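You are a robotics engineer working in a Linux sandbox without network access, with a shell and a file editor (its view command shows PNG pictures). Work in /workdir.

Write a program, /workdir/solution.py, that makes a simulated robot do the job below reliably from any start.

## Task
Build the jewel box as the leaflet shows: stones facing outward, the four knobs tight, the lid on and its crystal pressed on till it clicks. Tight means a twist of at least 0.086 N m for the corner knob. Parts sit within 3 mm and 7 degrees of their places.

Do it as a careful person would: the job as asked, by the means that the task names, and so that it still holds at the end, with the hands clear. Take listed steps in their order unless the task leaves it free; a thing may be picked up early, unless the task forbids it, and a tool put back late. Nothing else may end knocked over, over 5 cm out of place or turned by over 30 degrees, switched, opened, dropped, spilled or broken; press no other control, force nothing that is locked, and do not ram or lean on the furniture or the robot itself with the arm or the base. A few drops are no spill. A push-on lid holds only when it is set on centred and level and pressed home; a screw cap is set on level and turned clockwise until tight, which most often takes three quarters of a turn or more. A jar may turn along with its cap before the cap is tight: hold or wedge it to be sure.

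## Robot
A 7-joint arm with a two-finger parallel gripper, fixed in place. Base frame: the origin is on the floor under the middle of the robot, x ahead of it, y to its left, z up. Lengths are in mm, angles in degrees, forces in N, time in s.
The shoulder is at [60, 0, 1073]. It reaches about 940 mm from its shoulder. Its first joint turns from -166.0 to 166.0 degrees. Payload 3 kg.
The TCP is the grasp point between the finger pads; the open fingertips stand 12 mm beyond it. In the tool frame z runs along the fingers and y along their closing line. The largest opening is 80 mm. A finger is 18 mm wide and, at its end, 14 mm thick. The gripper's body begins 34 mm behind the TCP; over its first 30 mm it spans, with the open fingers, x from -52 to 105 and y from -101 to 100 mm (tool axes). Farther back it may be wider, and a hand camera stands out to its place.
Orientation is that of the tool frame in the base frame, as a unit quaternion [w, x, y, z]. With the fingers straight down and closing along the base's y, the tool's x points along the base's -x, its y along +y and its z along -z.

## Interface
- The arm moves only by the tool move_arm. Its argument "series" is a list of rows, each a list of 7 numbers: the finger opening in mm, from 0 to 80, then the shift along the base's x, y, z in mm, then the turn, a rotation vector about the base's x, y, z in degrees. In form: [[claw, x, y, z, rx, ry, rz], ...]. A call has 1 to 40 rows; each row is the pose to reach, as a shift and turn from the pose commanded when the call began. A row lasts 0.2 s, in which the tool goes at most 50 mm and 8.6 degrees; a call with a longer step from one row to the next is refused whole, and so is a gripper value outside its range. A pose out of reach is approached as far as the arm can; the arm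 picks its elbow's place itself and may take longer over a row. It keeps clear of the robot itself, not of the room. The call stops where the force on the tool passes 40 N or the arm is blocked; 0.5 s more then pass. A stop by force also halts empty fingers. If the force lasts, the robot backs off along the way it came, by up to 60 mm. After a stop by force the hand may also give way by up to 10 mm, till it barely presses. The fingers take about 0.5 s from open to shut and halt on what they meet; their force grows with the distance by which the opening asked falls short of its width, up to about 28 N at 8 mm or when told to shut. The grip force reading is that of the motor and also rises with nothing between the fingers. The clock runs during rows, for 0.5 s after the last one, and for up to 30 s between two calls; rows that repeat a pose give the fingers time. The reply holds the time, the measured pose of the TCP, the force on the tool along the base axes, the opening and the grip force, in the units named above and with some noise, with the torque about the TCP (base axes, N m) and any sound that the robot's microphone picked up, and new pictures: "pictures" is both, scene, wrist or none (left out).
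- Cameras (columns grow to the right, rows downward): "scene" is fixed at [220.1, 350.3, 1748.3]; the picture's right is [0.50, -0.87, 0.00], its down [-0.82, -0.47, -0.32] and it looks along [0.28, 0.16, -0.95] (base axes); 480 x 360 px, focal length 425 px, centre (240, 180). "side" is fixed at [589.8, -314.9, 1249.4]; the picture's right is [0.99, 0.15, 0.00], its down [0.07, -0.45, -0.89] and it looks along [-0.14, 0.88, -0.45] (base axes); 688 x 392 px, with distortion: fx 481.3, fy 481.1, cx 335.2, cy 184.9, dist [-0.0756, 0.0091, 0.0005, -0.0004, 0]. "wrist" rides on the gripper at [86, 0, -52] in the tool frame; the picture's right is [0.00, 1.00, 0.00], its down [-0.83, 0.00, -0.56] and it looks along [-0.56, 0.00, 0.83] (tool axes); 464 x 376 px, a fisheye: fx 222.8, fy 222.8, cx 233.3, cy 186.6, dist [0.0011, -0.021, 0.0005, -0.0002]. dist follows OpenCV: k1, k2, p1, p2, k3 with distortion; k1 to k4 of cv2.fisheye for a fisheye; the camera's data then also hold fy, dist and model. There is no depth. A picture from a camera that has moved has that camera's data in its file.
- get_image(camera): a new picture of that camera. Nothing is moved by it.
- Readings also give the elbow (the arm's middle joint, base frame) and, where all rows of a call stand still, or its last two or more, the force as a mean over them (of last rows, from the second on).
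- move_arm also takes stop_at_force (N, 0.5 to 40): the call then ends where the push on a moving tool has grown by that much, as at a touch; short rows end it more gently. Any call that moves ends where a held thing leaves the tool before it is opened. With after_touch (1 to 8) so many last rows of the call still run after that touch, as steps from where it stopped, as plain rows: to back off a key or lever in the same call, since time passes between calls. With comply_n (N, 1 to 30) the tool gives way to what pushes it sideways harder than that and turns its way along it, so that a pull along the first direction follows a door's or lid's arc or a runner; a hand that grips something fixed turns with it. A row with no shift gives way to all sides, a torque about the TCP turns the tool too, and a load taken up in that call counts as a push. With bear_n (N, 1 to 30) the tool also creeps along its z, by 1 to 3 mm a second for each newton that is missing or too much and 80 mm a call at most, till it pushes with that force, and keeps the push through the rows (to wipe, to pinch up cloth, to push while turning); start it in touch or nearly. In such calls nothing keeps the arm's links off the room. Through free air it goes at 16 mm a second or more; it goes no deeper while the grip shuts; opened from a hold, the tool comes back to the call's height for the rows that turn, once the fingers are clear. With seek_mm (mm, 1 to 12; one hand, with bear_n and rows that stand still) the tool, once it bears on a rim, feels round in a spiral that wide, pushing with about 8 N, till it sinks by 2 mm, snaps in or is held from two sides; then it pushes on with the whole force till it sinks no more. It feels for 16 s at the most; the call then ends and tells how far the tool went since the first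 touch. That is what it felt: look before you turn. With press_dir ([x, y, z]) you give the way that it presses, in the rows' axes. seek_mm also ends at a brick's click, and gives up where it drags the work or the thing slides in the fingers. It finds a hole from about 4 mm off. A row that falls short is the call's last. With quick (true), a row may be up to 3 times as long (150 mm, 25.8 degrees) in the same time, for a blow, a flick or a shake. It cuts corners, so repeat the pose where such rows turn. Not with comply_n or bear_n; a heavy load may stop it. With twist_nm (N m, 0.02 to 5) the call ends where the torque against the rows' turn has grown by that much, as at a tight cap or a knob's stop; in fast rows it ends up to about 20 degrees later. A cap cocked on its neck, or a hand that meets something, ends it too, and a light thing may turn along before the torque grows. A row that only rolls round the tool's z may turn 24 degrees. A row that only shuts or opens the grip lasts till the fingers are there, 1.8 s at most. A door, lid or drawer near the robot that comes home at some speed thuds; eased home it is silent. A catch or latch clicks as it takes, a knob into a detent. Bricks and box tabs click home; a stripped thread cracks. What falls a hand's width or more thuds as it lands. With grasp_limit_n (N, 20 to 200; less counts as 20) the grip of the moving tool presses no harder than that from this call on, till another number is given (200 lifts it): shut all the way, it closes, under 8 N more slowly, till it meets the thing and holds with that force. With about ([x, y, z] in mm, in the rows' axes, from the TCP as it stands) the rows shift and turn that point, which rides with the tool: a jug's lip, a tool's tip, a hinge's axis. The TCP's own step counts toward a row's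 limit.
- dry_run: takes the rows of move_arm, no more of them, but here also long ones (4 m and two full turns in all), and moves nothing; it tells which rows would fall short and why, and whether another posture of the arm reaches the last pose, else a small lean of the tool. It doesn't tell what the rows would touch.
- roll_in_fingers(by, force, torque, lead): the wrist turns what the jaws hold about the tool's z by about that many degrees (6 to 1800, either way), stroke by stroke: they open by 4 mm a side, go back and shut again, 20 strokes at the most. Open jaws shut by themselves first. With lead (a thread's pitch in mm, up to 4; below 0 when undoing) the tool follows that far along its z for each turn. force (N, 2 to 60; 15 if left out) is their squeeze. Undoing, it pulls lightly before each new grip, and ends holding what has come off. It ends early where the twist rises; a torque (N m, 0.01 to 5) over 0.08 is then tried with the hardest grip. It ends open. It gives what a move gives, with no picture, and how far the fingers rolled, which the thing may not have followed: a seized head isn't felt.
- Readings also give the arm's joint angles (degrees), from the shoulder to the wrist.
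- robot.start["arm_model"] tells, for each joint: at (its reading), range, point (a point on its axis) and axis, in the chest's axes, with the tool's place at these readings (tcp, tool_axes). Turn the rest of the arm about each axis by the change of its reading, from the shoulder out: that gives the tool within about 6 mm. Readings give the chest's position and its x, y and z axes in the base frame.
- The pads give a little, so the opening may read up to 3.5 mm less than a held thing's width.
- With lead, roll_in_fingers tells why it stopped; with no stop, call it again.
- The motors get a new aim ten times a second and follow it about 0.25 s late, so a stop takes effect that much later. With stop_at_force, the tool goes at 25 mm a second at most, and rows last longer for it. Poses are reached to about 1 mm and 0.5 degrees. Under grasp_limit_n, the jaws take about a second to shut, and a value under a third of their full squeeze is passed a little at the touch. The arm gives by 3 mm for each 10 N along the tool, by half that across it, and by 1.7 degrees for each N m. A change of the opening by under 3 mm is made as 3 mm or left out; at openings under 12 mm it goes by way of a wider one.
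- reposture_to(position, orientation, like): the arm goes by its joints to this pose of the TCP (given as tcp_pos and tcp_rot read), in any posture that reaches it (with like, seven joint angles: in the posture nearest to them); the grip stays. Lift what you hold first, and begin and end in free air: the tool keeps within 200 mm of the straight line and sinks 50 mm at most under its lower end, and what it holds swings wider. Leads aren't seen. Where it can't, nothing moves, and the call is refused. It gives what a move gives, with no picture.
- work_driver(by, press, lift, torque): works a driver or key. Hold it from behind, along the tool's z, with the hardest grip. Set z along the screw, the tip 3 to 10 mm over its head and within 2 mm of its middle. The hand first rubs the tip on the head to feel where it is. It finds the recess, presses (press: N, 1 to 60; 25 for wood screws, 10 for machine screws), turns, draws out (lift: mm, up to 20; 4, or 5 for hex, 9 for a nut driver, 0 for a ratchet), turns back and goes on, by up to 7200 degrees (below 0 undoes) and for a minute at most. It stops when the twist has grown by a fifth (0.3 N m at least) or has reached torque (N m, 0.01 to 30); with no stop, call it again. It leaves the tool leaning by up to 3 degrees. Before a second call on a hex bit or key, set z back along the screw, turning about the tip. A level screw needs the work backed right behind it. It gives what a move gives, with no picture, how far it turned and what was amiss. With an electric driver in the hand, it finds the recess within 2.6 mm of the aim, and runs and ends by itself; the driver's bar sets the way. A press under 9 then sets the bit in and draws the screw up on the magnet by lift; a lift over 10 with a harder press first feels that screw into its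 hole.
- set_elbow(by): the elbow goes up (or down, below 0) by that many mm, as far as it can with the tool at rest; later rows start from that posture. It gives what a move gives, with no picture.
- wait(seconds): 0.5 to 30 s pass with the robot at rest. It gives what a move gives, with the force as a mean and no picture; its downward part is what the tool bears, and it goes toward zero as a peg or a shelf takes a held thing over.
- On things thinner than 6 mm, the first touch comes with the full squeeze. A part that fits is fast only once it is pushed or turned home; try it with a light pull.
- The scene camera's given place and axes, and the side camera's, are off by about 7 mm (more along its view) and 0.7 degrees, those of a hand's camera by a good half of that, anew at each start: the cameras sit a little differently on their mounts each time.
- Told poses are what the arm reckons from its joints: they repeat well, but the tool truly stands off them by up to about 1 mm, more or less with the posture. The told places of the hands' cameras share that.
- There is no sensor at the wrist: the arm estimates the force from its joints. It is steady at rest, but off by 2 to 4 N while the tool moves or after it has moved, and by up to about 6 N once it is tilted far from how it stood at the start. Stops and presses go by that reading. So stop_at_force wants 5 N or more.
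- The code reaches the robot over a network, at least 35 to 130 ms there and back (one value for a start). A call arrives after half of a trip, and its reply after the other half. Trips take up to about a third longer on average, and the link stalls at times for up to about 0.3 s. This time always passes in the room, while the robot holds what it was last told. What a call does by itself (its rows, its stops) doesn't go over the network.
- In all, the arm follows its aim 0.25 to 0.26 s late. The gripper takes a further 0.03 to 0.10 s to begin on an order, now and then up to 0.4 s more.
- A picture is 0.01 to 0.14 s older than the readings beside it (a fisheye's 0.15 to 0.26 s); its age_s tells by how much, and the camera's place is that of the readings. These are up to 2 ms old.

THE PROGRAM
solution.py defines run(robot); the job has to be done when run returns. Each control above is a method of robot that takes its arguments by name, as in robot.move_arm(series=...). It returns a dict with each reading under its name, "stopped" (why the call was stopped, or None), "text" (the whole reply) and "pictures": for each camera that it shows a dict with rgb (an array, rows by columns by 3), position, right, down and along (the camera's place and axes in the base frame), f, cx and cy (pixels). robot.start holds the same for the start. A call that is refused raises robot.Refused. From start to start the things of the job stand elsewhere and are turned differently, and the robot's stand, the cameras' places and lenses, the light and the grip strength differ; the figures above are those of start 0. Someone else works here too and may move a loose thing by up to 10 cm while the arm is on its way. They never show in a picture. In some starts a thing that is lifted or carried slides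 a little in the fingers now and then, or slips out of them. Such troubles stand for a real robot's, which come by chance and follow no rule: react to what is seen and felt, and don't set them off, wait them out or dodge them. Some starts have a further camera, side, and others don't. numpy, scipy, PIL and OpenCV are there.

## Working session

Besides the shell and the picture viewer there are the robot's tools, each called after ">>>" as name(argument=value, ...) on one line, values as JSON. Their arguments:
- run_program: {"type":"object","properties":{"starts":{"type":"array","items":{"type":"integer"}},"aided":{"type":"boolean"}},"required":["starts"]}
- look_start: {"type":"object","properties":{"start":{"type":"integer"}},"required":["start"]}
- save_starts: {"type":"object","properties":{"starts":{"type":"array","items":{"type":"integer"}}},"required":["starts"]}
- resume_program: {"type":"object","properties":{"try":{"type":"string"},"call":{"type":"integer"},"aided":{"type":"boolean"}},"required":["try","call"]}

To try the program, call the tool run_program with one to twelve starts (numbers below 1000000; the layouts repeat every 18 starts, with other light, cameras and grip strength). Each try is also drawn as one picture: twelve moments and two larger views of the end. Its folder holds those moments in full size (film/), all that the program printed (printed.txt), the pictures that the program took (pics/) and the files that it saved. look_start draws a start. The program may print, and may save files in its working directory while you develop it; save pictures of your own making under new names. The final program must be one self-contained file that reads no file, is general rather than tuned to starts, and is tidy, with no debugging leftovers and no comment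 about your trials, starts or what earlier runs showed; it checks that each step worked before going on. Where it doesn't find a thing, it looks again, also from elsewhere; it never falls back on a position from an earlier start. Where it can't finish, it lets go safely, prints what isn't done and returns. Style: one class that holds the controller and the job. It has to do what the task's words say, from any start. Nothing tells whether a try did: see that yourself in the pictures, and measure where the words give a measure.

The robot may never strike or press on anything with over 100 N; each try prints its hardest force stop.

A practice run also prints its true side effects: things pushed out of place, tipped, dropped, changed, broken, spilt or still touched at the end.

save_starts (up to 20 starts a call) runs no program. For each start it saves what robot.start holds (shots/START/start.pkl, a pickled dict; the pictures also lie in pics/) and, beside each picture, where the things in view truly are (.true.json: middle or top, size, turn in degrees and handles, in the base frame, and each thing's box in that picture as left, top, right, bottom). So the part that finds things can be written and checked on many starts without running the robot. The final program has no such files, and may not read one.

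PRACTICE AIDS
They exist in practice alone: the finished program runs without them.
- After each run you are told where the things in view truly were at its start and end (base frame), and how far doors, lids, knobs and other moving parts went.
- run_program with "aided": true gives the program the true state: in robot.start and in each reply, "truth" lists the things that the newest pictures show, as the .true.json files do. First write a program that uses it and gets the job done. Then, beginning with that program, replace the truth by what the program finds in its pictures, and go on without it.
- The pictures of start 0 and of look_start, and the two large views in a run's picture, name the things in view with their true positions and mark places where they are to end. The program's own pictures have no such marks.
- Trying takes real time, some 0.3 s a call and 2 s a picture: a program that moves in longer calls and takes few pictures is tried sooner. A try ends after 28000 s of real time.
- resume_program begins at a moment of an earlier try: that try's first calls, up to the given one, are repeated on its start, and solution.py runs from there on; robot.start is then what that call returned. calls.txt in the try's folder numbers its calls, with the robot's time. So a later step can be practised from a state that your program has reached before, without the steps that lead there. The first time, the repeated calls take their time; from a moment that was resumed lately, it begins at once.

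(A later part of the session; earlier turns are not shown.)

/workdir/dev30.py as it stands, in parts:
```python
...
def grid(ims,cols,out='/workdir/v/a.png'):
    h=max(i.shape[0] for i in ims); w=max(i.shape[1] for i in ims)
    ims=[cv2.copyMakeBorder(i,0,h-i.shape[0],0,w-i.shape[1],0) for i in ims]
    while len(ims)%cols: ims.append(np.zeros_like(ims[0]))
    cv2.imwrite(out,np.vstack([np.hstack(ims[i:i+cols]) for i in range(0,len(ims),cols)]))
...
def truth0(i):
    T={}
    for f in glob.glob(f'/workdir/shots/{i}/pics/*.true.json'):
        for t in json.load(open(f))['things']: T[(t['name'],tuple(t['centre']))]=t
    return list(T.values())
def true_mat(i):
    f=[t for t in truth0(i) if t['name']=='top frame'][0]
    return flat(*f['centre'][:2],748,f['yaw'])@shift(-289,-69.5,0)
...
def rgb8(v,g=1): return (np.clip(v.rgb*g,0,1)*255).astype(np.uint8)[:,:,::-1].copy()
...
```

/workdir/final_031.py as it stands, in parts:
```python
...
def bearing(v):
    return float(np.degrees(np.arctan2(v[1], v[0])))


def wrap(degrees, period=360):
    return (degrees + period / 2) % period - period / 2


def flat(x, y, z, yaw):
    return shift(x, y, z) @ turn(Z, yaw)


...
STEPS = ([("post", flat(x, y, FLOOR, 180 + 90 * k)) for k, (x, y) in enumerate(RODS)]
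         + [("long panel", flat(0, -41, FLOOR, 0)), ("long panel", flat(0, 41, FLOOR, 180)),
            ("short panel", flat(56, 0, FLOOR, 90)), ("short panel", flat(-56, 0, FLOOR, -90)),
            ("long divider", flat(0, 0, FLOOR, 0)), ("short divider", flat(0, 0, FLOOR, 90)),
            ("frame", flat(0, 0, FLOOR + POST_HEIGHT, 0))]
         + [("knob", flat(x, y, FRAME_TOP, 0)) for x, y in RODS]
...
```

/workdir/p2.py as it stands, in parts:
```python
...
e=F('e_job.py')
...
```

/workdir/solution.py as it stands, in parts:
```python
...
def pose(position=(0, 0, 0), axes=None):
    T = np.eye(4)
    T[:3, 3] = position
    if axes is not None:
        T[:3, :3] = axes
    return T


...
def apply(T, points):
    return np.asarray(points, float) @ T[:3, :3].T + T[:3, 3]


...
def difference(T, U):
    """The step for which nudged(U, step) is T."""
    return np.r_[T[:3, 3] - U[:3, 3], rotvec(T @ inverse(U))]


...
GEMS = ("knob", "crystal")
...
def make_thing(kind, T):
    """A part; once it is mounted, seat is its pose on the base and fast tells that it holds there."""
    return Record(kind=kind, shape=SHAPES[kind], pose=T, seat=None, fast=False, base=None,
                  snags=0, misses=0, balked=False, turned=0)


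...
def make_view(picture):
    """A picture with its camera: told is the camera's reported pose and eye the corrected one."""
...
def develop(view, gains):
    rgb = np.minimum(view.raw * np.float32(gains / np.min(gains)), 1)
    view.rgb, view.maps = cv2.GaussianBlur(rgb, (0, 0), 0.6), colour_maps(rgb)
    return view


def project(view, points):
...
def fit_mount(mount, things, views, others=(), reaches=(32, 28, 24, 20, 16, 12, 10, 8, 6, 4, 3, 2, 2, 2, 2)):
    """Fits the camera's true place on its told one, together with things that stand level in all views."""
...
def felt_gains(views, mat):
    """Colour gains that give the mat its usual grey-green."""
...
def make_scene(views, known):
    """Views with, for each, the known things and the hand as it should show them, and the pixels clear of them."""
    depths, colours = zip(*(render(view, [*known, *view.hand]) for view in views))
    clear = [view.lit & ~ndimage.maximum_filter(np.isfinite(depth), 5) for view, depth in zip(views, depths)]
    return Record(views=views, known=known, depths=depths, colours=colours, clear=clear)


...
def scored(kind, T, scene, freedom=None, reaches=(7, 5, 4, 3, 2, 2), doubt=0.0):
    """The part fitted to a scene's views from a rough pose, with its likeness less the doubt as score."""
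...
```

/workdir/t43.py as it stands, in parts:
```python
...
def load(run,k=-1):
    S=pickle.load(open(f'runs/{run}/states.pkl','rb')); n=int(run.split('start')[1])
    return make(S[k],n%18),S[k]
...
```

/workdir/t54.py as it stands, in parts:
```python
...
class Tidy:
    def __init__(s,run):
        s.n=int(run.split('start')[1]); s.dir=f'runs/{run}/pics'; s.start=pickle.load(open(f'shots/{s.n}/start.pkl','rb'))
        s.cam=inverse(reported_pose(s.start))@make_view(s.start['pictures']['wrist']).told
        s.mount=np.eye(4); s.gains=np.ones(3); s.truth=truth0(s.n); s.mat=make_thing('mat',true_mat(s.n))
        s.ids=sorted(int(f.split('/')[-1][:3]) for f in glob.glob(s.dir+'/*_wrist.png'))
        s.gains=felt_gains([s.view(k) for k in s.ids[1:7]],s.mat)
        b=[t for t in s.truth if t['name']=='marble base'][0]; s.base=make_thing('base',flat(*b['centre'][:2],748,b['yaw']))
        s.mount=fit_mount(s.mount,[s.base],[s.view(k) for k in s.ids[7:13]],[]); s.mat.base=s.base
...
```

>>> run_program(starts=[12601,12603,12605,12608,12610,12612,12614,12616,12604,12606])

```text
start 12601: the program ran to its end; ended at 1786 s after 419 calls; force stops 0; side effects: none; picture: runs/032_start12601/film.png
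truly, at the start (base frame, mm): marble base middle [429.0, 350.0, 791.0], turned -42.0 degrees; corner post middle [555.0, 250.0, 776.0], turned 107.0 degrees; corner post middle [600.0, 29.0, 776.0], turned 48.0 degrees; corner post middle [404.0, 95.0, 776.0], turned -161.0 degrees; corner post middle [497.0, 89.0, 776.0], turned 95.0 degrees; long panel middle [193.0, 335.0, 776.0], turned -42.0 degrees; short panel middle [153.0, 493.0, 776.0], turned -42.0 degrees; long panel middle [253.0, 402.0, 776.0], turned -42.0 degrees; short panel middle [214.0, 559.0, 776.0], turned -42.0 degrees; long divider middle [314.0, 469.0, 770.0], turned -42.0 degrees; short divider middle [93.0, 426.0, 770.0], turned -42.0 degrees; jewel box lid middle [307.0, 264.0, 762.0], turned -57.0 degrees; top frame middle [642.0, 157.0, 763.0], turned -42.0 degrees; corner knob middle [383.0, 215.0, 758.0], turned -130.0 degrees; corner knob middle [566.0, 326.0, 758.0], turned -104.0 degrees; corner knob middle [561.0, -9.0, 758.0], turned 170.0 degrees
truly, at the end (base frame, mm): marble base middle [426.0, 350.0, 791.0], turned -43.0 degrees; corner post middle [495.0, 341.0, 793.0], turned 137.0 degrees; corner post middle [439.0, 281.0, 793.0], turned 47.0 degrees; corner post middle [414.0, 418.0, 793.0], turned -133.0 degrees; corner post middle [358.0, 358.0, 793.0], turned -42.0 degrees; long panel middle [455.0, 380.0, 793.0], turned 136.0 degrees; short panel middle [387.0, 388.0, 793.0], turned -133.0 degrees; long panel middle [399.0, 320.0, 793.0], turned -43.0 degrees; short panel middle [467.0, 312.0, 793.0], turned 47.0 degrees; long divider middle [426.0, 350.0, 787.0], turned -43.0 degrees; short divider middle [427.0, 350.0, 787.0], turned -133.0 degrees; jewel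 box lid middle [427.0, 350.0, 836.0], turned 137.0 degrees; top frame middle [426.0, 350.0, 824.0], turned -43.0 degrees; corner knob middle [358.0, 358.0, 837.0], turned -172.0 degrees; corner knob middle [495.0, 341.0, 837.0], turned -154.0 degrees; corner knob middle [439.0, 281.0, 837.0], turned -56.0 degrees
The jewel box is built.

start 12603: the program ran to its end; ended at 1767 s after 421 calls; force stops 0; side effects: none; picture: runs/032_start12603/film.png
truly, at the start (base frame, mm): marble base middle [496.0, 458.0, 791.0], turned -44.0 degrees; corner post middle [656.0, 170.0, 776.0], turned 41.0 degrees; corner post middle [618.0, 501.0, 768.0], turned 18.0 degrees; corner post middle [598.0, 252.0, 776.0], turned 53.0 degrees; corner post middle [326.0, 399.0, 776.0], turned 37.0 degrees; long panel middle [259.0, 450.0, 776.0], turned -44.0 degrees; short panel middle [224.0, 608.0, 776.0], turned -44.0 degrees; long panel middle [321.0, 515.0, 776.0], turned -44.0 degrees; short panel middle [286.0, 673.0, 776.0], turned -44.0 degrees; long divider middle [384.0, 580.0, 770.0], turned -44.0 degrees; short divider middle [162.0, 543.0, 770.0], turned -44.0 degrees; jewel box lid middle [388.0, 293.0, 762.0], turned 96.0 degrees; top frame middle [703.0, 259.0, 763.0], turned -44.0 degrees; corner knob middle [565.0, 511.0, 750.0], turned 135.0 degrees; corner knob middle [646.0, 131.0, 758.0], turned -38.0 degrees; corner knob middle [535.0, 245.0, 758.0], turned 151.0 degrees
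truly, at the end (base frame, mm): marble base middle [496.0, 455.0, 791.0], turned -46.0 degrees; corner post middle [505.0, 387.0, 793.0], turned 44.0 degrees; corner post middle [564.0, 444.0, 793.0], turned 134.0 degrees; corner post middle [428.0, 467.0, 793.0], turned -46.0 degrees; corner post middle [486.0, 524.0, 793.0], turned -136.0 degrees; long panel middle [525.0, 484.0, 793.0], turned 134.0 degrees; short panel middle [458.0, 496.0, 793.0], turned -135.0 degrees; long panel middle [467.0, 427.0, 793.0], turned -46.0 degrees; short panel middle [534.0, 415.0, 793.0], turned 44.0 degrees; long divider middle [496.0, 455.0, 787.0], turned -46.0 degrees; short divider middle [496.0, 455.0, 787.0], turned -136.0 degrees; jewel box lid middle [496.0, 456.0, 836.0], turned 134.0 degrees; top frame middle [496.0, 455.0, 824.0], turned -46.0 degrees; corner knob middle [427.0, 467.0, 837.0], turned -123.0 degrees; corner knob middle [505.0, 386.0, 837.0], turned -48.0 degrees; corner knob middle [564.0, 443.0, 837.0], turned 150.0 degrees
Setback: the frame slipped out of the fingers.
Setback: the lid slipped out of the fingers.
The jewel box is built.

start 12605: the program ran to its end; ended at 1889 s after 465 calls; force stops 0; side effects: none; picture: runs/032_start12605/film.png
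truly, at the start (base frame, mm): marble base middle [335.0, 464.0, 791.0], turned -48.0 degrees; corner post middle [340.0, 90.0, 750.0], turned -61.0 degrees; corner post middle [284.0, 279.0, 776.0], turned 28.0 degrees; corner post middle [180.0, 321.0, 776.0], turned -15.0 degrees; corner post middle [358.0, 198.0, 776.0], turned -85.0 degrees; long panel middle [99.0, 472.0, 776.0], turned -48.0 degrees; short panel middle [74.0, 632.0, 776.0], turned -48.0 degrees; long panel middle [165.0, 532.0, 776.0], turned -48.0 degrees; short panel middle [141.0, 693.0, 776.0], turned -48.0 degrees; long divider middle [232.0, 593.0, 770.0], turned -48.0 degrees; short divider middle [8.0, 571.0, 770.0], turned -48.0 degrees; jewel box lid middle [225.0, 363.0, 762.0], turned -48.0 degrees; top frame middle [529.0, 251.0, 763.0], turned -48.0 degrees; corner knob middle [479.0, 179.0, 758.0], turned -89.0 degrees; corner knob middle [432.0, 484.0, 750.0], turned 115.0 degrees; corner knob middle [366.0, 128.0, 758.0], turned -132.0 degrees
truly, at the end (base frame, mm): marble base middle [331.0, 461.0, 791.0], turned -48.0 degrees; corner post middle [338.0, 392.0, 793.0], turned 44.0 degrees; corner post middle [399.0, 447.0, 793.0], turned 132.0 degrees; corner post middle [324.0, 530.0, 793.0], turned -138.0 degrees; corner post middle [263.0, 475.0, 793.0], turned -48.0 degrees; long panel middle [362.0, 489.0, 793.0], turned 132.0 degrees; short panel middle [294.0, 503.0, 793.0], turned -138.0 degrees; long panel middle [301.0, 434.0, 793.0], turned -48.0 degrees; short panel middle [368.0, 420.0, 793.0], turned 42.0 degrees; long divider middle [331.0, 461.0, 787.0], turned -48.0 degrees; short divider middle [331.0, 461.0, 787.0], turned -138.0 degrees; jewel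 box lid middle [332.0, 462.0, 836.0], turned -48.0 degrees; top frame middle [331.0, 461.0, 824.0], turned -48.0 degrees; corner knob middle [338.0, 392.0, 837.0], turned -53.0 degrees; corner knob middle [324.0, 530.0, 837.0], turned 63.0 degrees; corner knob middle [399.0, 447.0, 837.0], turned -8.0 degrees
The jewel box is built.

start 12608: the program ran to its end; ended at 1988 s after 503 calls; force stops 0; side effects: none; picture: runs/032_start12608/film.png
truly, at the start (base frame, mm): marble base middle [343.0, 449.0, 791.0], turned -45.0 degrees; corner post middle [339.0, 246.0, 776.0], turned 23.0 degrees; corner post middle [451.0, 349.0, 776.0], turned 73.0 degrees; corner post middle [404.0, 194.0, 776.0], turned 148.0 degrees; corner post middle [307.0, 365.0, 776.0], turned -14.0 degrees; long panel middle [106.0, 446.0, 776.0], turned -45.0 degrees; short panel middle [75.0, 605.0, 776.0], turned -45.0 degrees; long panel middle [170.0, 510.0, 776.0], turned -45.0 degrees; short panel middle [138.0, 669.0, 776.0], turned -45.0 degrees; long divider middle [234.0, 573.0, 770.0], turned -45.0 degrees; short divider middle [11.0, 542.0, 770.0], turned -45.0 degrees; jewel box lid middle [341.0, 125.0, 759.0], turned 129.0 degrees; top frame middle [547.0, 246.0, 763.0], turned -45.0 degrees; corner knob middle [105.0, 368.0, 750.0], turned 93.0 degrees; corner knob middle [229.0, 231.0, 749.0], turned 157.0 degrees; corner knob middle [560.0, 73.0, 749.0], turned 56.0 degrees
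truly, at the end (base frame, mm): marble base middle [339.0, 448.0, 791.0], turned -43.0 degrees; corner post middle [270.0, 456.0, 793.0], turned -43.0 degrees; corner post middle [326.0, 516.0, 793.0], turned -133.0 degrees; corner post middle [352.0, 379.0, 793.0], turned 47.0 degrees; corner post middle [407.0, 439.0, 793.0], turned 137.0 degrees; long panel middle [367.0, 477.0, 793.0], turned 137.0 degrees; short panel middle [298.0, 486.0, 793.0], turned -133.0 degrees; long panel middle [311.0, 418.0, 793.0], turned -43.0 degrees; short panel middle [380.0, 408.0, 793.0], turned 47.0 degrees; long divider middle [339.0, 448.0, 787.0], turned -43.0 degrees; short divider middle [339.0, 448.0, 787.0], turned -133.0 degrees; jewel box lid middle [339.0, 447.0, 836.0], turned 137.0 degrees; top frame middle [338.0, 447.0, 824.0], turned -44.0 degrees; corner knob middle [408.0, 439.0, 837.0], turned 173.0 degrees; corner knob middle [270.0, 456.0, 837.0], turned -66.0 degrees; corner knob middle [351.0, 379.0, 837.0], turned -149.0 degrees
Setback: the lid slipped out of the fingers.
Setback: the lid slipped out of the fingers.
The jewel box is built.

start 12610: the program ran to its end; ended at 1728 s after 419 calls; force stops 0; side effects: none; picture: runs/032_start12610/film.png
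truly, at the start (base frame, mm): marble base middle [468.0, 483.0, 791.0], turned -129.0 degrees; corner post middle [327.0, 510.0, 776.0], turned 155.0 degrees; corner post middle [515.0, 307.0, 776.0], turned 16.0 degrees; corner post middle [485.0, 263.0, 776.0], turned 73.0 degrees; corner post middle [596.0, 105.0, 768.0], turned 110.0 degrees; long panel middle [207.0, 520.0, 776.0], turned -46.0 degrees; short panel middle [179.0, 680.0, 776.0], turned -46.0 degrees; long panel middle [272.0, 582.0, 776.0], turned -46.0 degrees; short panel middle [244.0, 742.0, 776.0], turned -46.0 degrees; long divider middle [337.0, 644.0, 770.0], turned -46.0 degrees; short divider middle [114.0, 618.0, 770.0], turned -46.0 degrees; jewel box lid middle [291.0, 418.0, 762.0], turned -47.0 degrees; top frame middle [642.0, 309.0, 763.0], turned -46.0 degrees; corner knob middle [430.0, 201.0, 750.0], turned -58.0 degrees; corner knob middle [487.0, 146.0, 751.0], turned -92.0 degrees; corner knob middle [589.0, 437.0, 758.0], turned -49.0 degrees
truly, at the end (base frame, mm): marble base middle [468.0, 482.0, 791.0], turned -129.0 degrees; corner post middle [471.0, 551.0, 793.0], turned -129.0 degrees; corner post middle [401.0, 464.0, 793.0], turned -39.0 degrees; corner post middle [464.0, 413.0, 793.0], turned 50.0 degrees; corner post middle [535.0, 499.0, 793.0], turned 141.0 degrees; long panel middle [436.0, 508.0, 793.0], turned -129.0 degrees; short panel middle [433.0, 439.0, 793.0], turned -39.0 degrees; long panel middle [499.0, 457.0, 793.0], turned 51.0 degrees; short panel middle [503.0, 525.0, 793.0], turned 141.0 degrees; long divider middle [468.0, 482.0, 787.0], turned -129.0 degrees; short divider middle [468.0, 482.0, 787.0], turned -39.0 degrees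; jewel box lid middle [469.0, 483.0, 836.0], turned 51.0 degrees; top frame middle [468.0, 483.0, 824.0], turned -129.0 degrees; corner knob middle [472.0, 551.0, 837.0], turned 73.0 degrees; corner knob middle [464.0, 413.0, 837.0], turned 29.0 degrees; corner knob middle [535.0, 500.0, 837.0], turned -93.0 degrees
Setback: the long panel slipped out of the fingers.
The jewel box is built.

start 12612: the program ran to its end; ended at 1733 s after 408 calls; force stops 0; side effects: none; picture: runs/032_start12612/film.png
truly, at the start (base frame, mm): marble base middle [534.0, 509.0, 791.0], turned -125.0 degrees; corner post middle [476.0, 224.0, 776.0], turned -171.0 degrees; corner post middle [472.0, 352.0, 776.0], turned -56.0 degrees; corner post middle [486.0, 615.0, 776.0], turned 1.0 degrees; corner post middle [349.0, 335.0, 768.0], turned 127.0 degrees; long panel middle [283.0, 481.0, 776.0], turned -45.0 degrees; short panel middle [251.0, 640.0, 776.0], turned -45.0 degrees; long panel middle [346.0, 545.0, 776.0], turned -45.0 degrees; short panel middle [315.0, 704.0, 776.0], turned -45.0 degrees; long divider middle [410.0, 608.0, 770.0], turned -45.0 degrees; short divider middle [187.0, 576.0, 770.0], turned -45.0 degrees; jewel box lid middle [401.0, 407.0, 762.0], turned -9.0 degrees; top frame middle [723.0, 281.0, 763.0], turned -45.0 degrees; corner knob middle [624.0, 101.0, 758.0], turned -9.0 degrees; corner knob middle [426.0, 531.0, 758.0], turned -121.0 degrees; corner knob middle [583.0, 258.0, 758.0], turned -81.0 degrees
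truly, at the end (base frame, mm): marble base middle [533.0, 508.0, 791.0], turned -125.0 degrees; corner post middle [599.0, 530.0, 793.0], turned 144.0 degrees; corner post middle [467.0, 486.0, 793.0], turned -33.0 degrees; corner post middle [532.0, 578.0, 793.0], turned -125.0 degrees; corner post middle [534.0, 439.0, 793.0], turned 55.0 degrees; long panel middle [500.0, 532.0, 793.0], turned -126.0 degrees; short panel middle [502.0, 463.0, 793.0], turned -35.0 degrees; long panel middle [566.0, 485.0, 793.0], turned 55.0 degrees; short panel middle [566.0, 553.0, 793.0], turned 145.0 degrees; long divider middle [533.0, 508.0, 787.0], turned -125.0 degrees; short divider middle [534.0, 508.0, 787.0], turned -36.0 degrees; jewel box lid middle [534.0, 509.0, 836.0], turned 55.0 degrees; top frame middle [533.0, 509.0, 824.0], turned -125.0 degrees; corner knob middle [532.0, 577.0, 837.0], turned 37.0 degrees; corner knob middle [467.0, 486.0, 837.0], turned -32.0 degrees; corner knob middle [599.0, 530.0, 837.0], turned -170.0 degrees
The jewel box is built.

start 12614: the program ran to its end; ended at 1737 s after 414 calls; force stops 0; side effects: none; picture: runs/032_start12614/film.png
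truly, at the start (base frame, mm): marble base middle [340.0, 572.0, 791.0], turned 140.0 degrees; corner post middle [293.0, 458.0, 776.0], turned 26.0 degrees; corner post middle [257.0, 258.0, 750.0], turned 151.0 degrees; corner post middle [443.0, 384.0, 776.0], turned -32.0 degrees; corner post middle [462.0, 481.0, 776.0], turned -139.0 degrees; long panel middle [97.0, 548.0, 776.0], turned -45.0 degrees; short panel middle [66.0, 707.0, 776.0], turned -45.0 degrees; long panel middle [161.0, 611.0, 776.0], turned -45.0 degrees; short panel middle [130.0, 771.0, 776.0], turned -45.0 degrees; long divider middle [225.0, 675.0, 770.0], turned -45.0 degrees; short divider middle [2.0, 644.0, 770.0], turned -45.0 degrees; jewel box lid middle [227.0, 400.0, 762.0], turned -80.0 degrees; top frame middle [537.0, 347.0, 763.0], turned -45.0 degrees; corner knob middle [369.0, 366.0, 758.0], turned 62.0 degrees; corner knob middle [140.0, 549.0, 758.0], turned 48.0 degrees; corner knob middle [457.0, 207.0, 758.0], turned 45.0 degrees
truly, at the end (base frame, mm): marble base middle [338.0, 573.0, 791.0], turned 142.0 degrees; corner post middle [408.0, 571.0, 793.0], turned 142.0 degrees; corner post middle [358.0, 506.0, 793.0], turned 52.0 degrees; corner post middle [269.0, 575.0, 793.0], turned -37.0 degrees; corner post middle [319.0, 640.0, 793.0], turned -128.0 degrees; long panel middle [364.0, 605.0, 793.0], turned 142.0 degrees; short panel middle [295.0, 607.0, 793.0], turned -127.0 degrees; long panel middle [314.0, 541.0, 793.0], turned -38.0 degrees; short panel middle [383.0, 539.0, 793.0], turned 52.0 degrees; long divider middle [339.0, 573.0, 787.0], turned -38.0 degrees; short divider middle [339.0, 574.0, 787.0], turned -128.0 degrees; jewel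 box lid middle [339.0, 574.0, 836.0], turned -38.0 degrees; top frame middle [338.0, 574.0, 824.0], turned -38.0 degrees; corner knob middle [408.0, 571.0, 837.0], turned -24.0 degrees; corner knob middle [358.0, 506.0, 837.0], turned 172.0 degrees; corner knob middle [269.0, 575.0, 837.0], turned 67.0 degrees
The jewel box is built.

start 12616: the program ran to its end; ended at 1793 s after 413 calls; force stops 0; side effects: none; picture: runs/032_start12616/film.png
truly, at the start (base frame, mm): marble base middle [404.0, 458.0, 791.0], turned -40.0 degrees; corner post middle [560.0, 149.0, 776.0], turned 36.0 degrees; corner post middle [235.0, 426.0, 776.0], turned 45.0 degrees; corner post middle [488.0, 380.0, 776.0], turned -91.0 degrees; corner post middle [330.0, 592.0, 776.0], turned 69.0 degrees; long panel middle [168.0, 434.0, 776.0], turned -40.0 degrees; short panel middle [123.0, 589.0, 776.0], turned -40.0 degrees; long panel middle [226.0, 502.0, 776.0], turned -40.0 degrees; short panel middle [180.0, 658.0, 776.0], turned -40.0 degrees; long divider middle [284.0, 571.0, 770.0], turned -40.0 degrees; short divider middle [65.0, 520.0, 770.0], turned -40.0 degrees; jewel box lid middle [321.0, 372.0, 762.0], turned 131.0 degrees; top frame middle [624.0, 272.0, 763.0], turned -40.0 degrees; corner knob middle [574.0, 399.0, 758.0], turned -135.0 degrees; corner knob middle [593.0, 186.0, 758.0], turned 58.0 degrees; corner knob middle [712.0, 234.0, 750.0], turned 74.0 degrees
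truly, at the end (base frame, mm): marble base middle [401.0, 461.0, 791.0], turned -36.0 degrees; corner post middle [422.0, 395.0, 793.0], turned 52.0 degrees; corner post middle [332.0, 461.0, 793.0], turned -36.0 degrees; corner post middle [470.0, 461.0, 793.0], turned 144.0 degrees; corner post middle [380.0, 527.0, 793.0], turned -126.0 degrees; long panel middle [425.0, 494.0, 793.0], turned 144.0 degrees; short panel middle [357.0, 494.0, 793.0], turned -126.0 degrees; long panel middle [377.0, 429.0, 793.0], turned -36.0 degrees; short panel middle [446.0, 428.0, 793.0], turned 54.0 degrees; long divider middle [401.0, 461.0, 787.0], turned -36.0 degrees; short divider middle [401.0, 461.0, 787.0], turned -126.0 degrees; jewel box lid middle [401.0, 462.0, 836.0], turned 144.0 degrees; top frame middle [401.0, 461.0, 824.0], turned -36.0 degrees; corner knob middle [470.0, 461.0, 837.0], turned -172.0 degrees; corner knob middle [332.0, 461.0, 837.0], turned -163.0 degrees; corner knob middle [422.0, 394.0, 837.0], turned -106.0 degrees
The jewel box is built.

start 12604: the program ran to its end; ended at 1818 s after 444 calls; force stops 0; side effects: none; picture: runs/032_start12604/film.png
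truly, at the start (base frame, mm): marble base middle [289.0, 462.0, 791.0], turned 43.0 degrees; corner post middle [387.0, 131.0, 776.0], turned -71.0 degrees; corner post middle [224.0, 324.0, 776.0], turned 74.0 degrees; corner post middle [98.0, 525.0, 776.0], turned -171.0 degrees; corner post middle [436.0, 423.0, 776.0], turned -9.0 degrees; long panel middle [48.0, 515.0, 776.0], turned -48.0 degrees; short panel middle [25.0, 675.0, 776.0], turned -48.0 degrees; long panel middle [115.0, 575.0, 776.0], turned -48.0 degrees; short panel middle [92.0, 735.0, 776.0], turned -48.0 degrees; long divider middle [182.0, 635.0, 770.0], turned -48.0 degrees; short divider middle [-42.0, 615.0, 770.0], turned -48.0 degrees; jewel box lid middle [173.0, 405.0, 762.0], turned -48.0 degrees; top frame middle [477.0, 291.0, 763.0], turned -48.0 degrees; corner knob middle [316.0, 575.0, 758.0], turned 147.0 degrees; corner knob middle [300.0, 200.0, 758.0], turned 82.0 degrees; corner knob middle [509.0, 389.0, 750.0], turned 101.0 degrees
truly, at the end (base frame, mm): marble base middle [290.0, 461.0, 791.0], turned 41.0 degrees; corner post middle [359.0, 466.0, 793.0], turned 131.0 degrees; corner post middle [305.0, 528.0, 793.0], turned -139.0 degrees; corner post middle [275.0, 393.0, 793.0], turned 41.0 degrees; corner post middle [221.0, 455.0, 793.0], turned -49.0 degrees; long panel middle [263.0, 491.0, 793.0], turned -139.0 degrees; short panel middle [248.0, 425.0, 793.0], turned -49.0 degrees; long panel middle [316.0, 429.0, 793.0], turned 41.0 degrees; short panel middle [332.0, 496.0, 793.0], turned 131.0 degrees; long divider middle [290.0, 461.0, 787.0], turned -139.0 degrees; short divider middle [290.0, 461.0, 787.0], turned -49.0 degrees; jewel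 box lid middle [290.0, 461.0, 836.0], turned 41.0 degrees; top frame middle [290.0, 460.0, 824.0], turned -139.0 degrees; corner knob middle [305.0, 528.0, 837.0], turned 180.0 degrees; corner knob middle [359.0, 466.0, 837.0], turned 111.0 degrees; corner knob middle [274.0, 393.0, 837.0], turned -178.0 degrees
The jewel box is built.

start 12606: the program ran to its end; ended at 1699 s after 412 calls; force stops 0; side effects: none; picture: runs/032_start12606/film.png
truly, at the start (base frame, mm): marble base middle [394.0, 573.0, 791.0], turned -51.0 degrees; corner post middle [230.0, 550.0, 776.0], turned -173.0 degrees; corner post middle [516.0, 484.0, 776.0], turned -171.0 degrees; corner post middle [413.0, 260.0, 776.0], turned -80.0 degrees; corner post middle [300.0, 523.0, 776.0], turned 7.0 degrees; long panel middle [158.0, 553.0, 776.0], turned -46.0 degrees; short panel middle [129.0, 712.0, 776.0], turned -46.0 degrees; long panel middle [223.0, 615.0, 776.0], turned -46.0 degrees; short panel middle [194.0, 775.0, 776.0], turned -46.0 degrees; long divider middle [288.0, 677.0, 770.0], turned -46.0 degrees; short divider middle [64.0, 650.0, 770.0], turned -46.0 degrees; jewel box lid middle [297.0, 354.0, 762.0], turned -106.0 degrees; top frame middle [594.0, 343.0, 763.0], turned -46.0 degrees; corner knob middle [177.0, 452.0, 750.0], turned 29.0 degrees; corner knob middle [508.0, 304.0, 758.0], turned -10.0 degrees; corner knob middle [333.0, 671.0, 758.0], turned -102.0 degrees
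truly, at the end (base frame, mm): marble base middle [397.0, 572.0, 791.0], turned -51.0 degrees; corner post middle [464.0, 554.0, 793.0], turned 129.0 degrees; corner post middle [400.0, 503.0, 793.0], turned 39.0 degrees; corner post middle [393.0, 642.0, 793.0], turned -142.0 degrees; corner post middle [330.0, 590.0, 793.0], turned -50.0 degrees; long panel middle [366.0, 546.0, 793.0], turned -51.0 degrees; short panel middle [432.0, 529.0, 793.0], turned 39.0 degrees; long panel middle [429.0, 598.0, 793.0], turned 129.0 degrees; short panel middle [362.0, 616.0, 793.0], turned -141.0 degrees; long divider middle [397.0, 572.0, 787.0], turned -51.0 degrees; short divider middle [397.0, 572.0, 787.0], turned -141.0 degrees; jewel box lid middle [397.0, 573.0, 836.0], turned -51.0 degrees; top frame middle [397.0, 572.0, 824.0], turned -51.0 degrees; corner knob middle [464.0, 554.0, 837.0], turned 152.0 degrees; corner knob middle [393.0, 641.0, 837.0], turned 20.0 degrees; corner knob middle [330.0, 590.0, 837.0], turned -67.0 degrees
The jewel box is built.
```

```bash
cd /workdir; ls runs/032_start12601 runs/032_start12601/film; cat > t76.py <<'E'
from dev import *
E={
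12601:"426 350 -43|495 341 137;439 281 47;414 418 -133;358 358 -42|455 380 136;399 320 -43|387 388 -133;467 312 47|426 350 -43|427 350 -133|427 350 137|426 350 -43|358 358;495 341;439 281",
12603:"496 455 -46|505 387 44;564 444 134;428 467 -46;486 524 -136|525 484 134;467 427 -46|458 496 -135;534 415 44|496 455 -46|496 455 -136|496 456 134|496 455 -46|427 467;505 386;564 443",
12605:"331 461 -48|338 392 44;399 447 132;324 530 -138;263 475 -48|362 489 132;301 434 -48|294 503 -138;368 420 42|331 461 -48|331 461 -138|332 462 -48|331 461 -48|338 392;324 530;399 447",
12608:"339 448 -43|270 456 -43;326 516 -133;352 379 47;407 439 137|367 477 137;311 418 -43|298 486 -133;380 408 47|339 448 -43|339 448 -133|339 447 137|338 447 -44|408 439;270 456;351 379",
12610:"468 482 -129|471 551 -129;401 464 -39;464 413 50;535 499 141|436 508 -129;499 457 51|433 439 -39;503 525 141|468 482 -129|468 482 -39|469 483 51|468 483 -129|472 551;464 413;535 500",
12612:"533 508 -125|599 530 144;467 486 -33;532 578 -125;534 439 55|500 532 -126;566 485 55|502 463 -35;566 553 145|533 508 -125|534 508 -36|534 509 55|533 509 -125|532 577;467 486;599 530",
12614:"338 573 142|408 571 142;358 506 52;269 575 -37;319 640 -128|364 605 142;314 541 -38|295 607 -127;383 539 52|339 573 -38|339 574 -128|339 574 -38|338 574 -38|408 571;358 506;269 575",
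12616:"401 461 -36|422 395 52;332 461 -36;470 461 144;380 527 -126|425 494 144;377 429 -36|357 494 -126;446 428 54|401 461 -36|401 461 -126|401 462 144|401 461 -36|470 461;332 461;422 394",
12604:"290 461 41|359 466 131;305 528 -139;275 393 41;221 455 -49|263 491 -139;316 429 41|248 425 -49;332 496 131|290 461 -139|290 461 -49|290 461 41|290 460 -139|305 528;359 466;274 393",
12606:"397 572 -51|464 554 129;400 503 39;393 642 -142;330 590 -50|366 546 -51;429 598 129|432 529 39;362 616 -141|397 572 -51|397 572 -141|397 573 -51|397 572 -51|464 554;393 641;330 590"}
K=['post','long panel','short panel','long divider','short divider','lid','frame','knob']
for n,s in E.items():
    g=[[list(map(float,p.split())) for p in x.split(';')] for x in s.split('|')]; B=flat(*g[0][0][:2],0,g[0][0][2]); dm=da=0
    for kind,ps in zip(K,g[1:]):
        for p in ps:
            T=min((B@seat for k,seat in STEPS if k==kind),key=lambda T:np.linalg.norm(T[:2,3]-p[:2])); dm=max(dm,np.linalg.norm(T[:2,3]-p[:2]))
            if len(p)>2: da=max(da,abs(wrap(p[2]-bearing(T[:3,0]),360 if kind=='post' or 'panel' in kind else 180)))
    print(n,'worst offset %.1f mm, worst turn %.0f deg'%(dm,da))
E
python t76.py; python - <<'E'
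import cv2; print(cv2.imread('/workdir/runs/032_start12601/film.png').shape)
E
```

```text
runs/032_start12601:
calls.txt
film
film.png
pics
printed.txt
solution.py

runs/032_start12601/film:
00_0s.png
01_46s.png
02_113s.png
03_164s.png
04_233s.png
05_328s.png
06_508s.png
07_704s.png
08_1069s.png
09_1261s.png
10_1558s.png
11_1786s.png
12601 worst offset 2.0 mm, worst turn 1 deg
12603 worst offset 1.2 mm, worst turn 1 deg
12605 worst offset 1.4 mm, worst turn 2 deg
12608 worst offset 1.8 mm, worst turn 1 deg
12610 worst offset 1.4 mm, worst turn 1 deg
12612 worst offset 1.4 mm, worst turn 2 deg
12614 worst offset 1.4 mm, worst turn 1 deg
12616 worst offset 1.3 mm, worst turn 2 deg
12604 worst offset 1.8 mm, worst turn 0 deg
12606 worst offset 1.0 mm, worst turn 1 deg
(1000, 1280, 3)
```

View /workdir/runs/032_start12608/film.png

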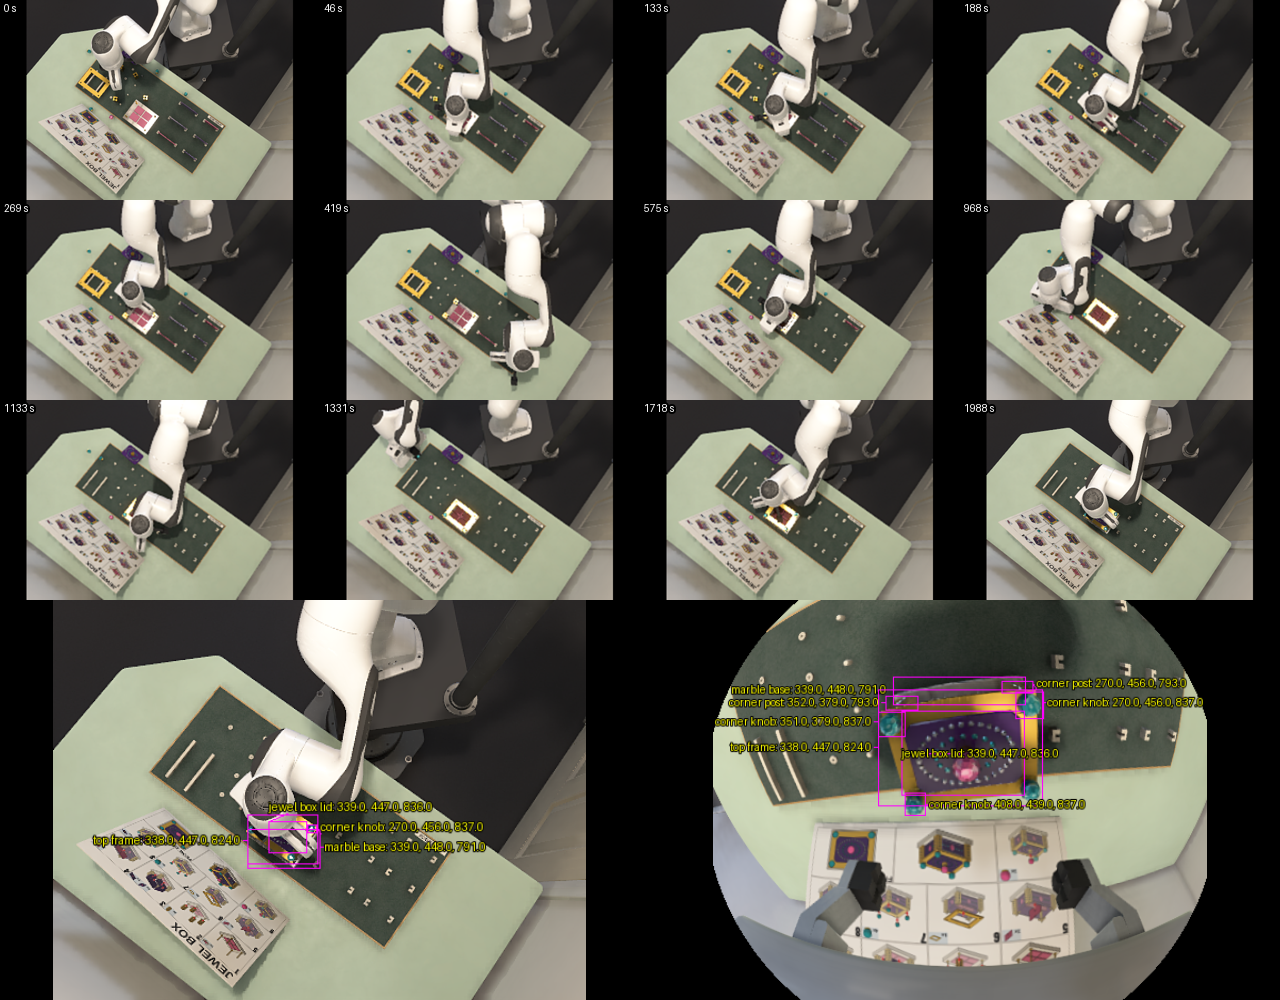

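```bash
cd /workdir && cat > t77.py <<'E'
from t54 import *
END={12601:(426,350,-43),12603:(496,455,-46),12605:(331,461,-48),12608:(339,448,-43),12610:(468,482,-129),12612:(533,508,-125),12614:(338,573,142),12616:(401,461,-36),12604:(290,461,41),12606:(397,572,-51)}
ims=[]
for n,(x,y,yaw) in END.items():
    d=f'runs/032_start{n}/pics'; ids=sorted(int(f.split('/')[-1][:3]) for f in glob.glob(d+'/*_wrist.png'))
    def view(k,gains=np.ones(3),mount=np.eye(4)):
        p=json.load(open(f'{d}/{k:03d}_wrist.json')); p['rgb']=cv2.imread(f'{d}/{k:03d}_wrist.png')[:,:,::-1]
        v=develop(make_view(p),gains); v.eye=v.told@mount; return v
    L=n%18; gains=felt_gains([view(k) for k in ids[1:7]],make_thing('mat',true_mat(L)))
    b=[t for t in truth0(L) if t['name']=='marble base'][0]; base=make_thing('base',flat(*b['centre'][:2],748,b['yaw']))
    mount=fit_mount(np.eye(4),[base],[view(k,gains) for k in ids[7:13]],[])
    V=[view(k,gains,mount) for k in ids[-2:]]; B=flat(x,y,base.pose[2,3],yaw); th=[make_thing('base',B)]+[make_thing(k,B@s) for k,s in STEPS]
    out=[]
    for t in th:
        if t.kind in GEMS:
            f=scored(t.kind,t.pose,make_scene(V,[o for o in th if o is not t]),(3,3,5,1,1,2),(6,4,3,2,2)); e=difference(f.pose,t.pose)
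            out.append('%s xy%.1f z%+.1f (%.2f)'%(t.kind[0],np.linalg.norm(e[:2]),e[2],f.score))
    print(n,*out,sep='  ')
    for v in V:
        c=project(v,apply(B,(0,0,65))); im=cv2.getRectSubPix(rgb8(v,1.2),(300,240),tuple(map(float,c))); cv2.putText(im,str(n),(3,14),0,.5,(0,255,255)); ims.append(im)
grid(ims,5)
E
python t77.py; for n in 12601 12603 12605 12608 12610 12612 12614 12616 12604 12606; do echo -n "$n "; grep -ci 'snap' runs/032_start$n/calls.txt; done; tail -32 runs/032_start12601/calls.txt | cut -c1-200; cmp solution.py runs/032_start12601/solution.py && echo same
```

```text
12601  k xy0.8 z+0.4 (0.67)  k xy1.4 z+1.2 (0.72)  k xy0.9 z+1.4 (0.79)  k xy0.8 z+1.0 (0.76)  c xy1.4 z+0.3 (0.91)
12603  k xy0.5 z+1.0 (0.56)  k xy0.6 z+1.2 (0.77)  k xy1.1 z+1.3 (0.76)  k xy0.4 z+1.2 (0.77)  c xy1.4 z+0.4 (0.89)
12605  k xy0.5 z+0.8 (0.71)  k xy1.7 z-0.3 (0.65)  k xy0.7 z+1.3 (0.82)  k xy0.2 z+1.2 (0.82)  c xy1.5 z+0.1 (0.82)
12608  k xy1.6 z+1.2 (0.72)  k xy0.7 z+0.9 (0.79)  k xy0.2 z+1.4 (0.80)  k xy1.1 z+1.3 (0.78)  c xy1.1 z+0.3 (0.84)
12610  k xy0.9 z+0.5 (0.72)  k xy0.6 z+1.0 (0.74)  k xy0.4 z+0.9 (0.55)  k xy1.0 z+1.3 (0.82)  c xy1.4 z+0.3 (0.89)
12612  k xy1.0 z+1.7 (0.75)  k xy0.4 z+0.8 (0.76)  k xy0.7 z+1.6 (0.76)  k xy1.4 z+0.7 (0.79)  c xy1.4 z+0.6 (0.89)
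12614  k xy0.5 z+0.9 (0.75)  k xy0.7 z+0.6 (0.70)  k xy0.5 z+1.1 (0.58)  k xy0.4 z+1.0 (0.64)  c xy1.6 z+0.3 (0.91)
12616  k xy0.8 z+1.1 (0.71)  k xy0.8 z+0.8 (0.80)  k xy0.2 z+1.2 (0.83)  k xy0.4 z+1.3 (0.76)  c xy0.8 z+0.2 (0.80)
12604  k xy0.7 z+1.1 (0.76)  k xy0.1 z+1.1 (0.78)  k xy0.6 z+0.4 (0.79)  k xy1.3 z+1.2 (0.73)  c xy0.5 z+0.2 (0.87)
12606  k xy0.3 z+0.6 (0.56)  k xy1.3 z+0.1 (0.56)  k xy0.5 z+0.7 (0.74)  k xy0.2 z+0.7 (0.72)  c xy0.6 z+0.7 (0.93)
12601 0
12603 0
12605 0
12608 0
12610 0
12612 0
12614 0
12616 0
12604 0
12606 0
388 1707.5 s move_arm
389 1709.5 s reposture_to
390 1713.5 s move_arm
391 1717.6 s move_arm
392 1721.0 s reposture_to
393 1723.2 s move_arm
394 1725.9 s move_arm
395 1727.1 s move_arm
396 1729.3 s move_arm
397 1733.2 s move_arm
398 1734.8 s move_arm
399 1737.6 s move_arm
400 1738.4 s move_arm
401 1739.7 s move_arm
402 1741.0 s move_arm
403 1742.6 s move_arm
404 1743.4 s move_arm
405 1744.7 s move_arm
406 1745.9 s move_arm
407 1748.0 s move_arm
408 1750.2 s move_arm
409 1752.4 s move_arm
410 1754.0 s move_arm
411 1755.3 s move_arm
412 1759.0 s move_arm
413 1763.4 s move_arm
414 1768.3 s move_arm
415 1772.8 s move_arm
416 1777.7 s move_arm
417 1782.4 s move_arm
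418 1783.2 s move_arm
419 1786.2 s move_arm
same
```

View /workdir/v/a.png

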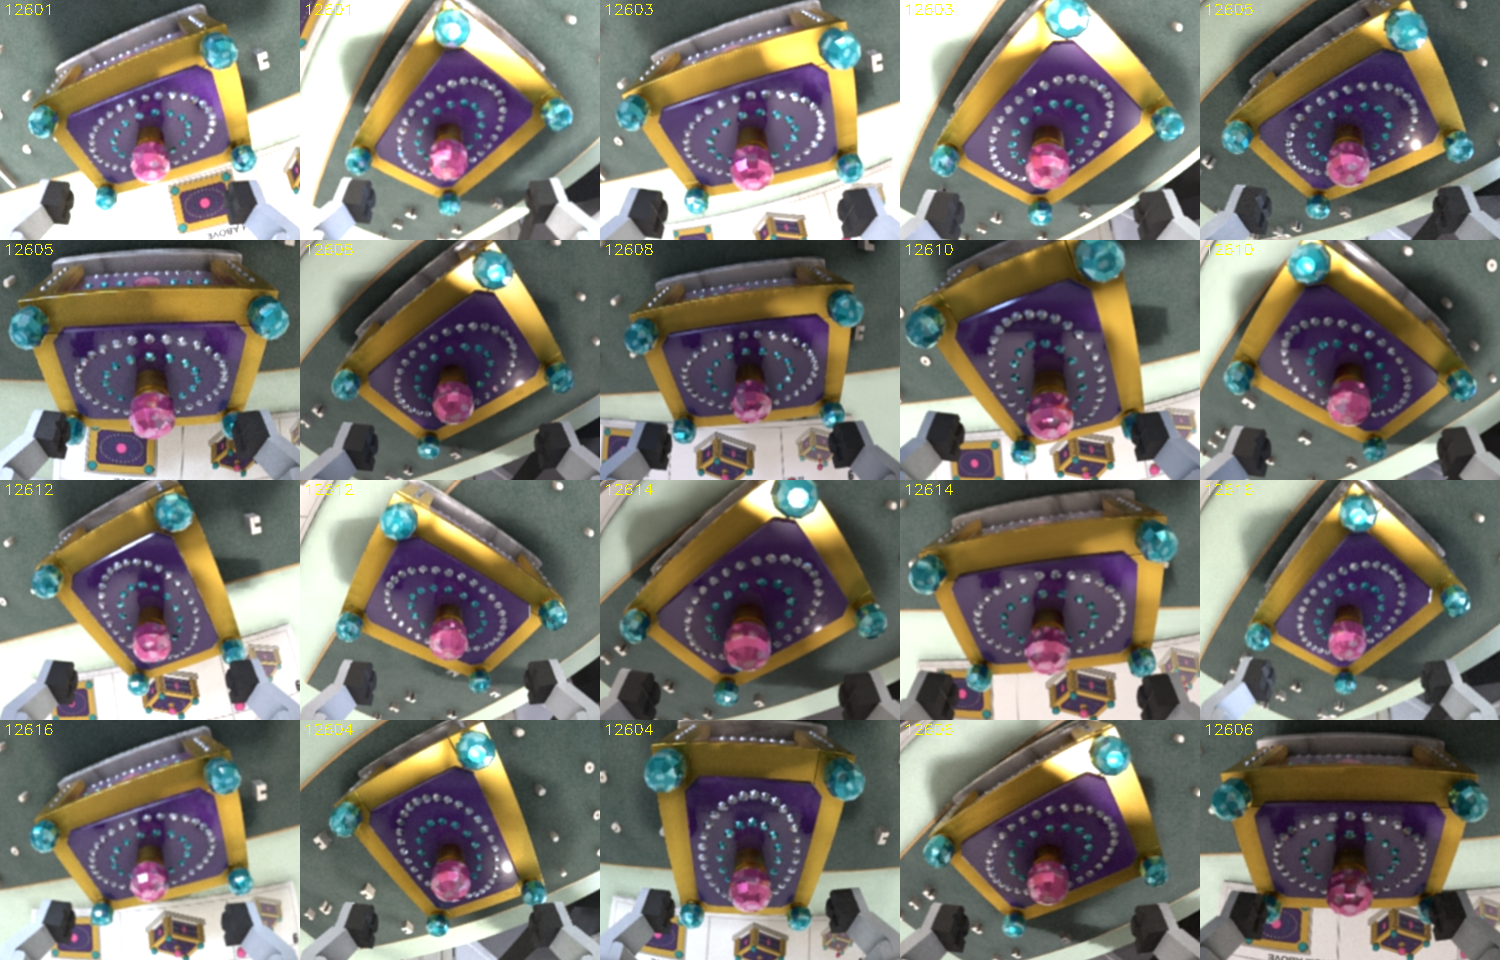

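```bash
cd /workdir; cmp solution.py final_031.py && grep -n '#' solution.py | grep -v '# ---' | cut -c1-150
```

```text
796:    if kind in PLATES:  # the long edges alone may hold the fit beside the plate's true ends
901:        moving = [0, 1, 3, 4, 5, 6] if trial < 15 else list(range(7))  # round a straight wrist, the elbow has to give
984:PITCHES = (0, -14, -29, 14, 27, 38, 47)  # the hand's leans that still let it reach down to the table
985:PAD = 3.5  # from the TCP to the middle of the pads, along the fingers
986:EMPTY = 1.2  # shut fingers that read less hold nothing
987:SEATED = 2.5  # a part that stops no farther over its seat is down
988:PROBED = 3.3  # the same for a part whose top is felt with the fingertips
989:SLID = (8.5, 27.0)  # a plate that stops this far over its seat most likely hangs lower in the fingers than it did
991:RIDE = 6.0  # how far over its seat a knob stands before its thread takes
992:ENTERED = {"knob": 7.4, "crystal": 5.0}  # over its seat, for a gem whose hole has found the rod or pin
993:PITCH = 1.0  # of the knobs' thread
994:KNOB_TWIST = 0.12  # N m, well over the 0.086 that counts as tight
1166:        self.jolted = self.bumped = False  # the base may have moved a little; anything may have moved far
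1593:                upright = 20 * (part.kind in PLATES and abs(turned[2, 2]) > 0.9)  # on its thin foot it falls easily
1631:        by_edges = part.kind in PLATES and self.width > 20  # of a flat plate, the tips only get hold right on the ground
1703:        beside = beside[np.abs(footprint.query(beside)[0] - 53) < 47]  # not what it rests on, nor what is far off
1792:                self.way_back = self.open_place()  # it is held off centre, so it hangs askew and would tip the long one
1933:                part.seat, part.pose = seat, self.base.pose @ seat  # a knob that is on its thread must not be lifted
```

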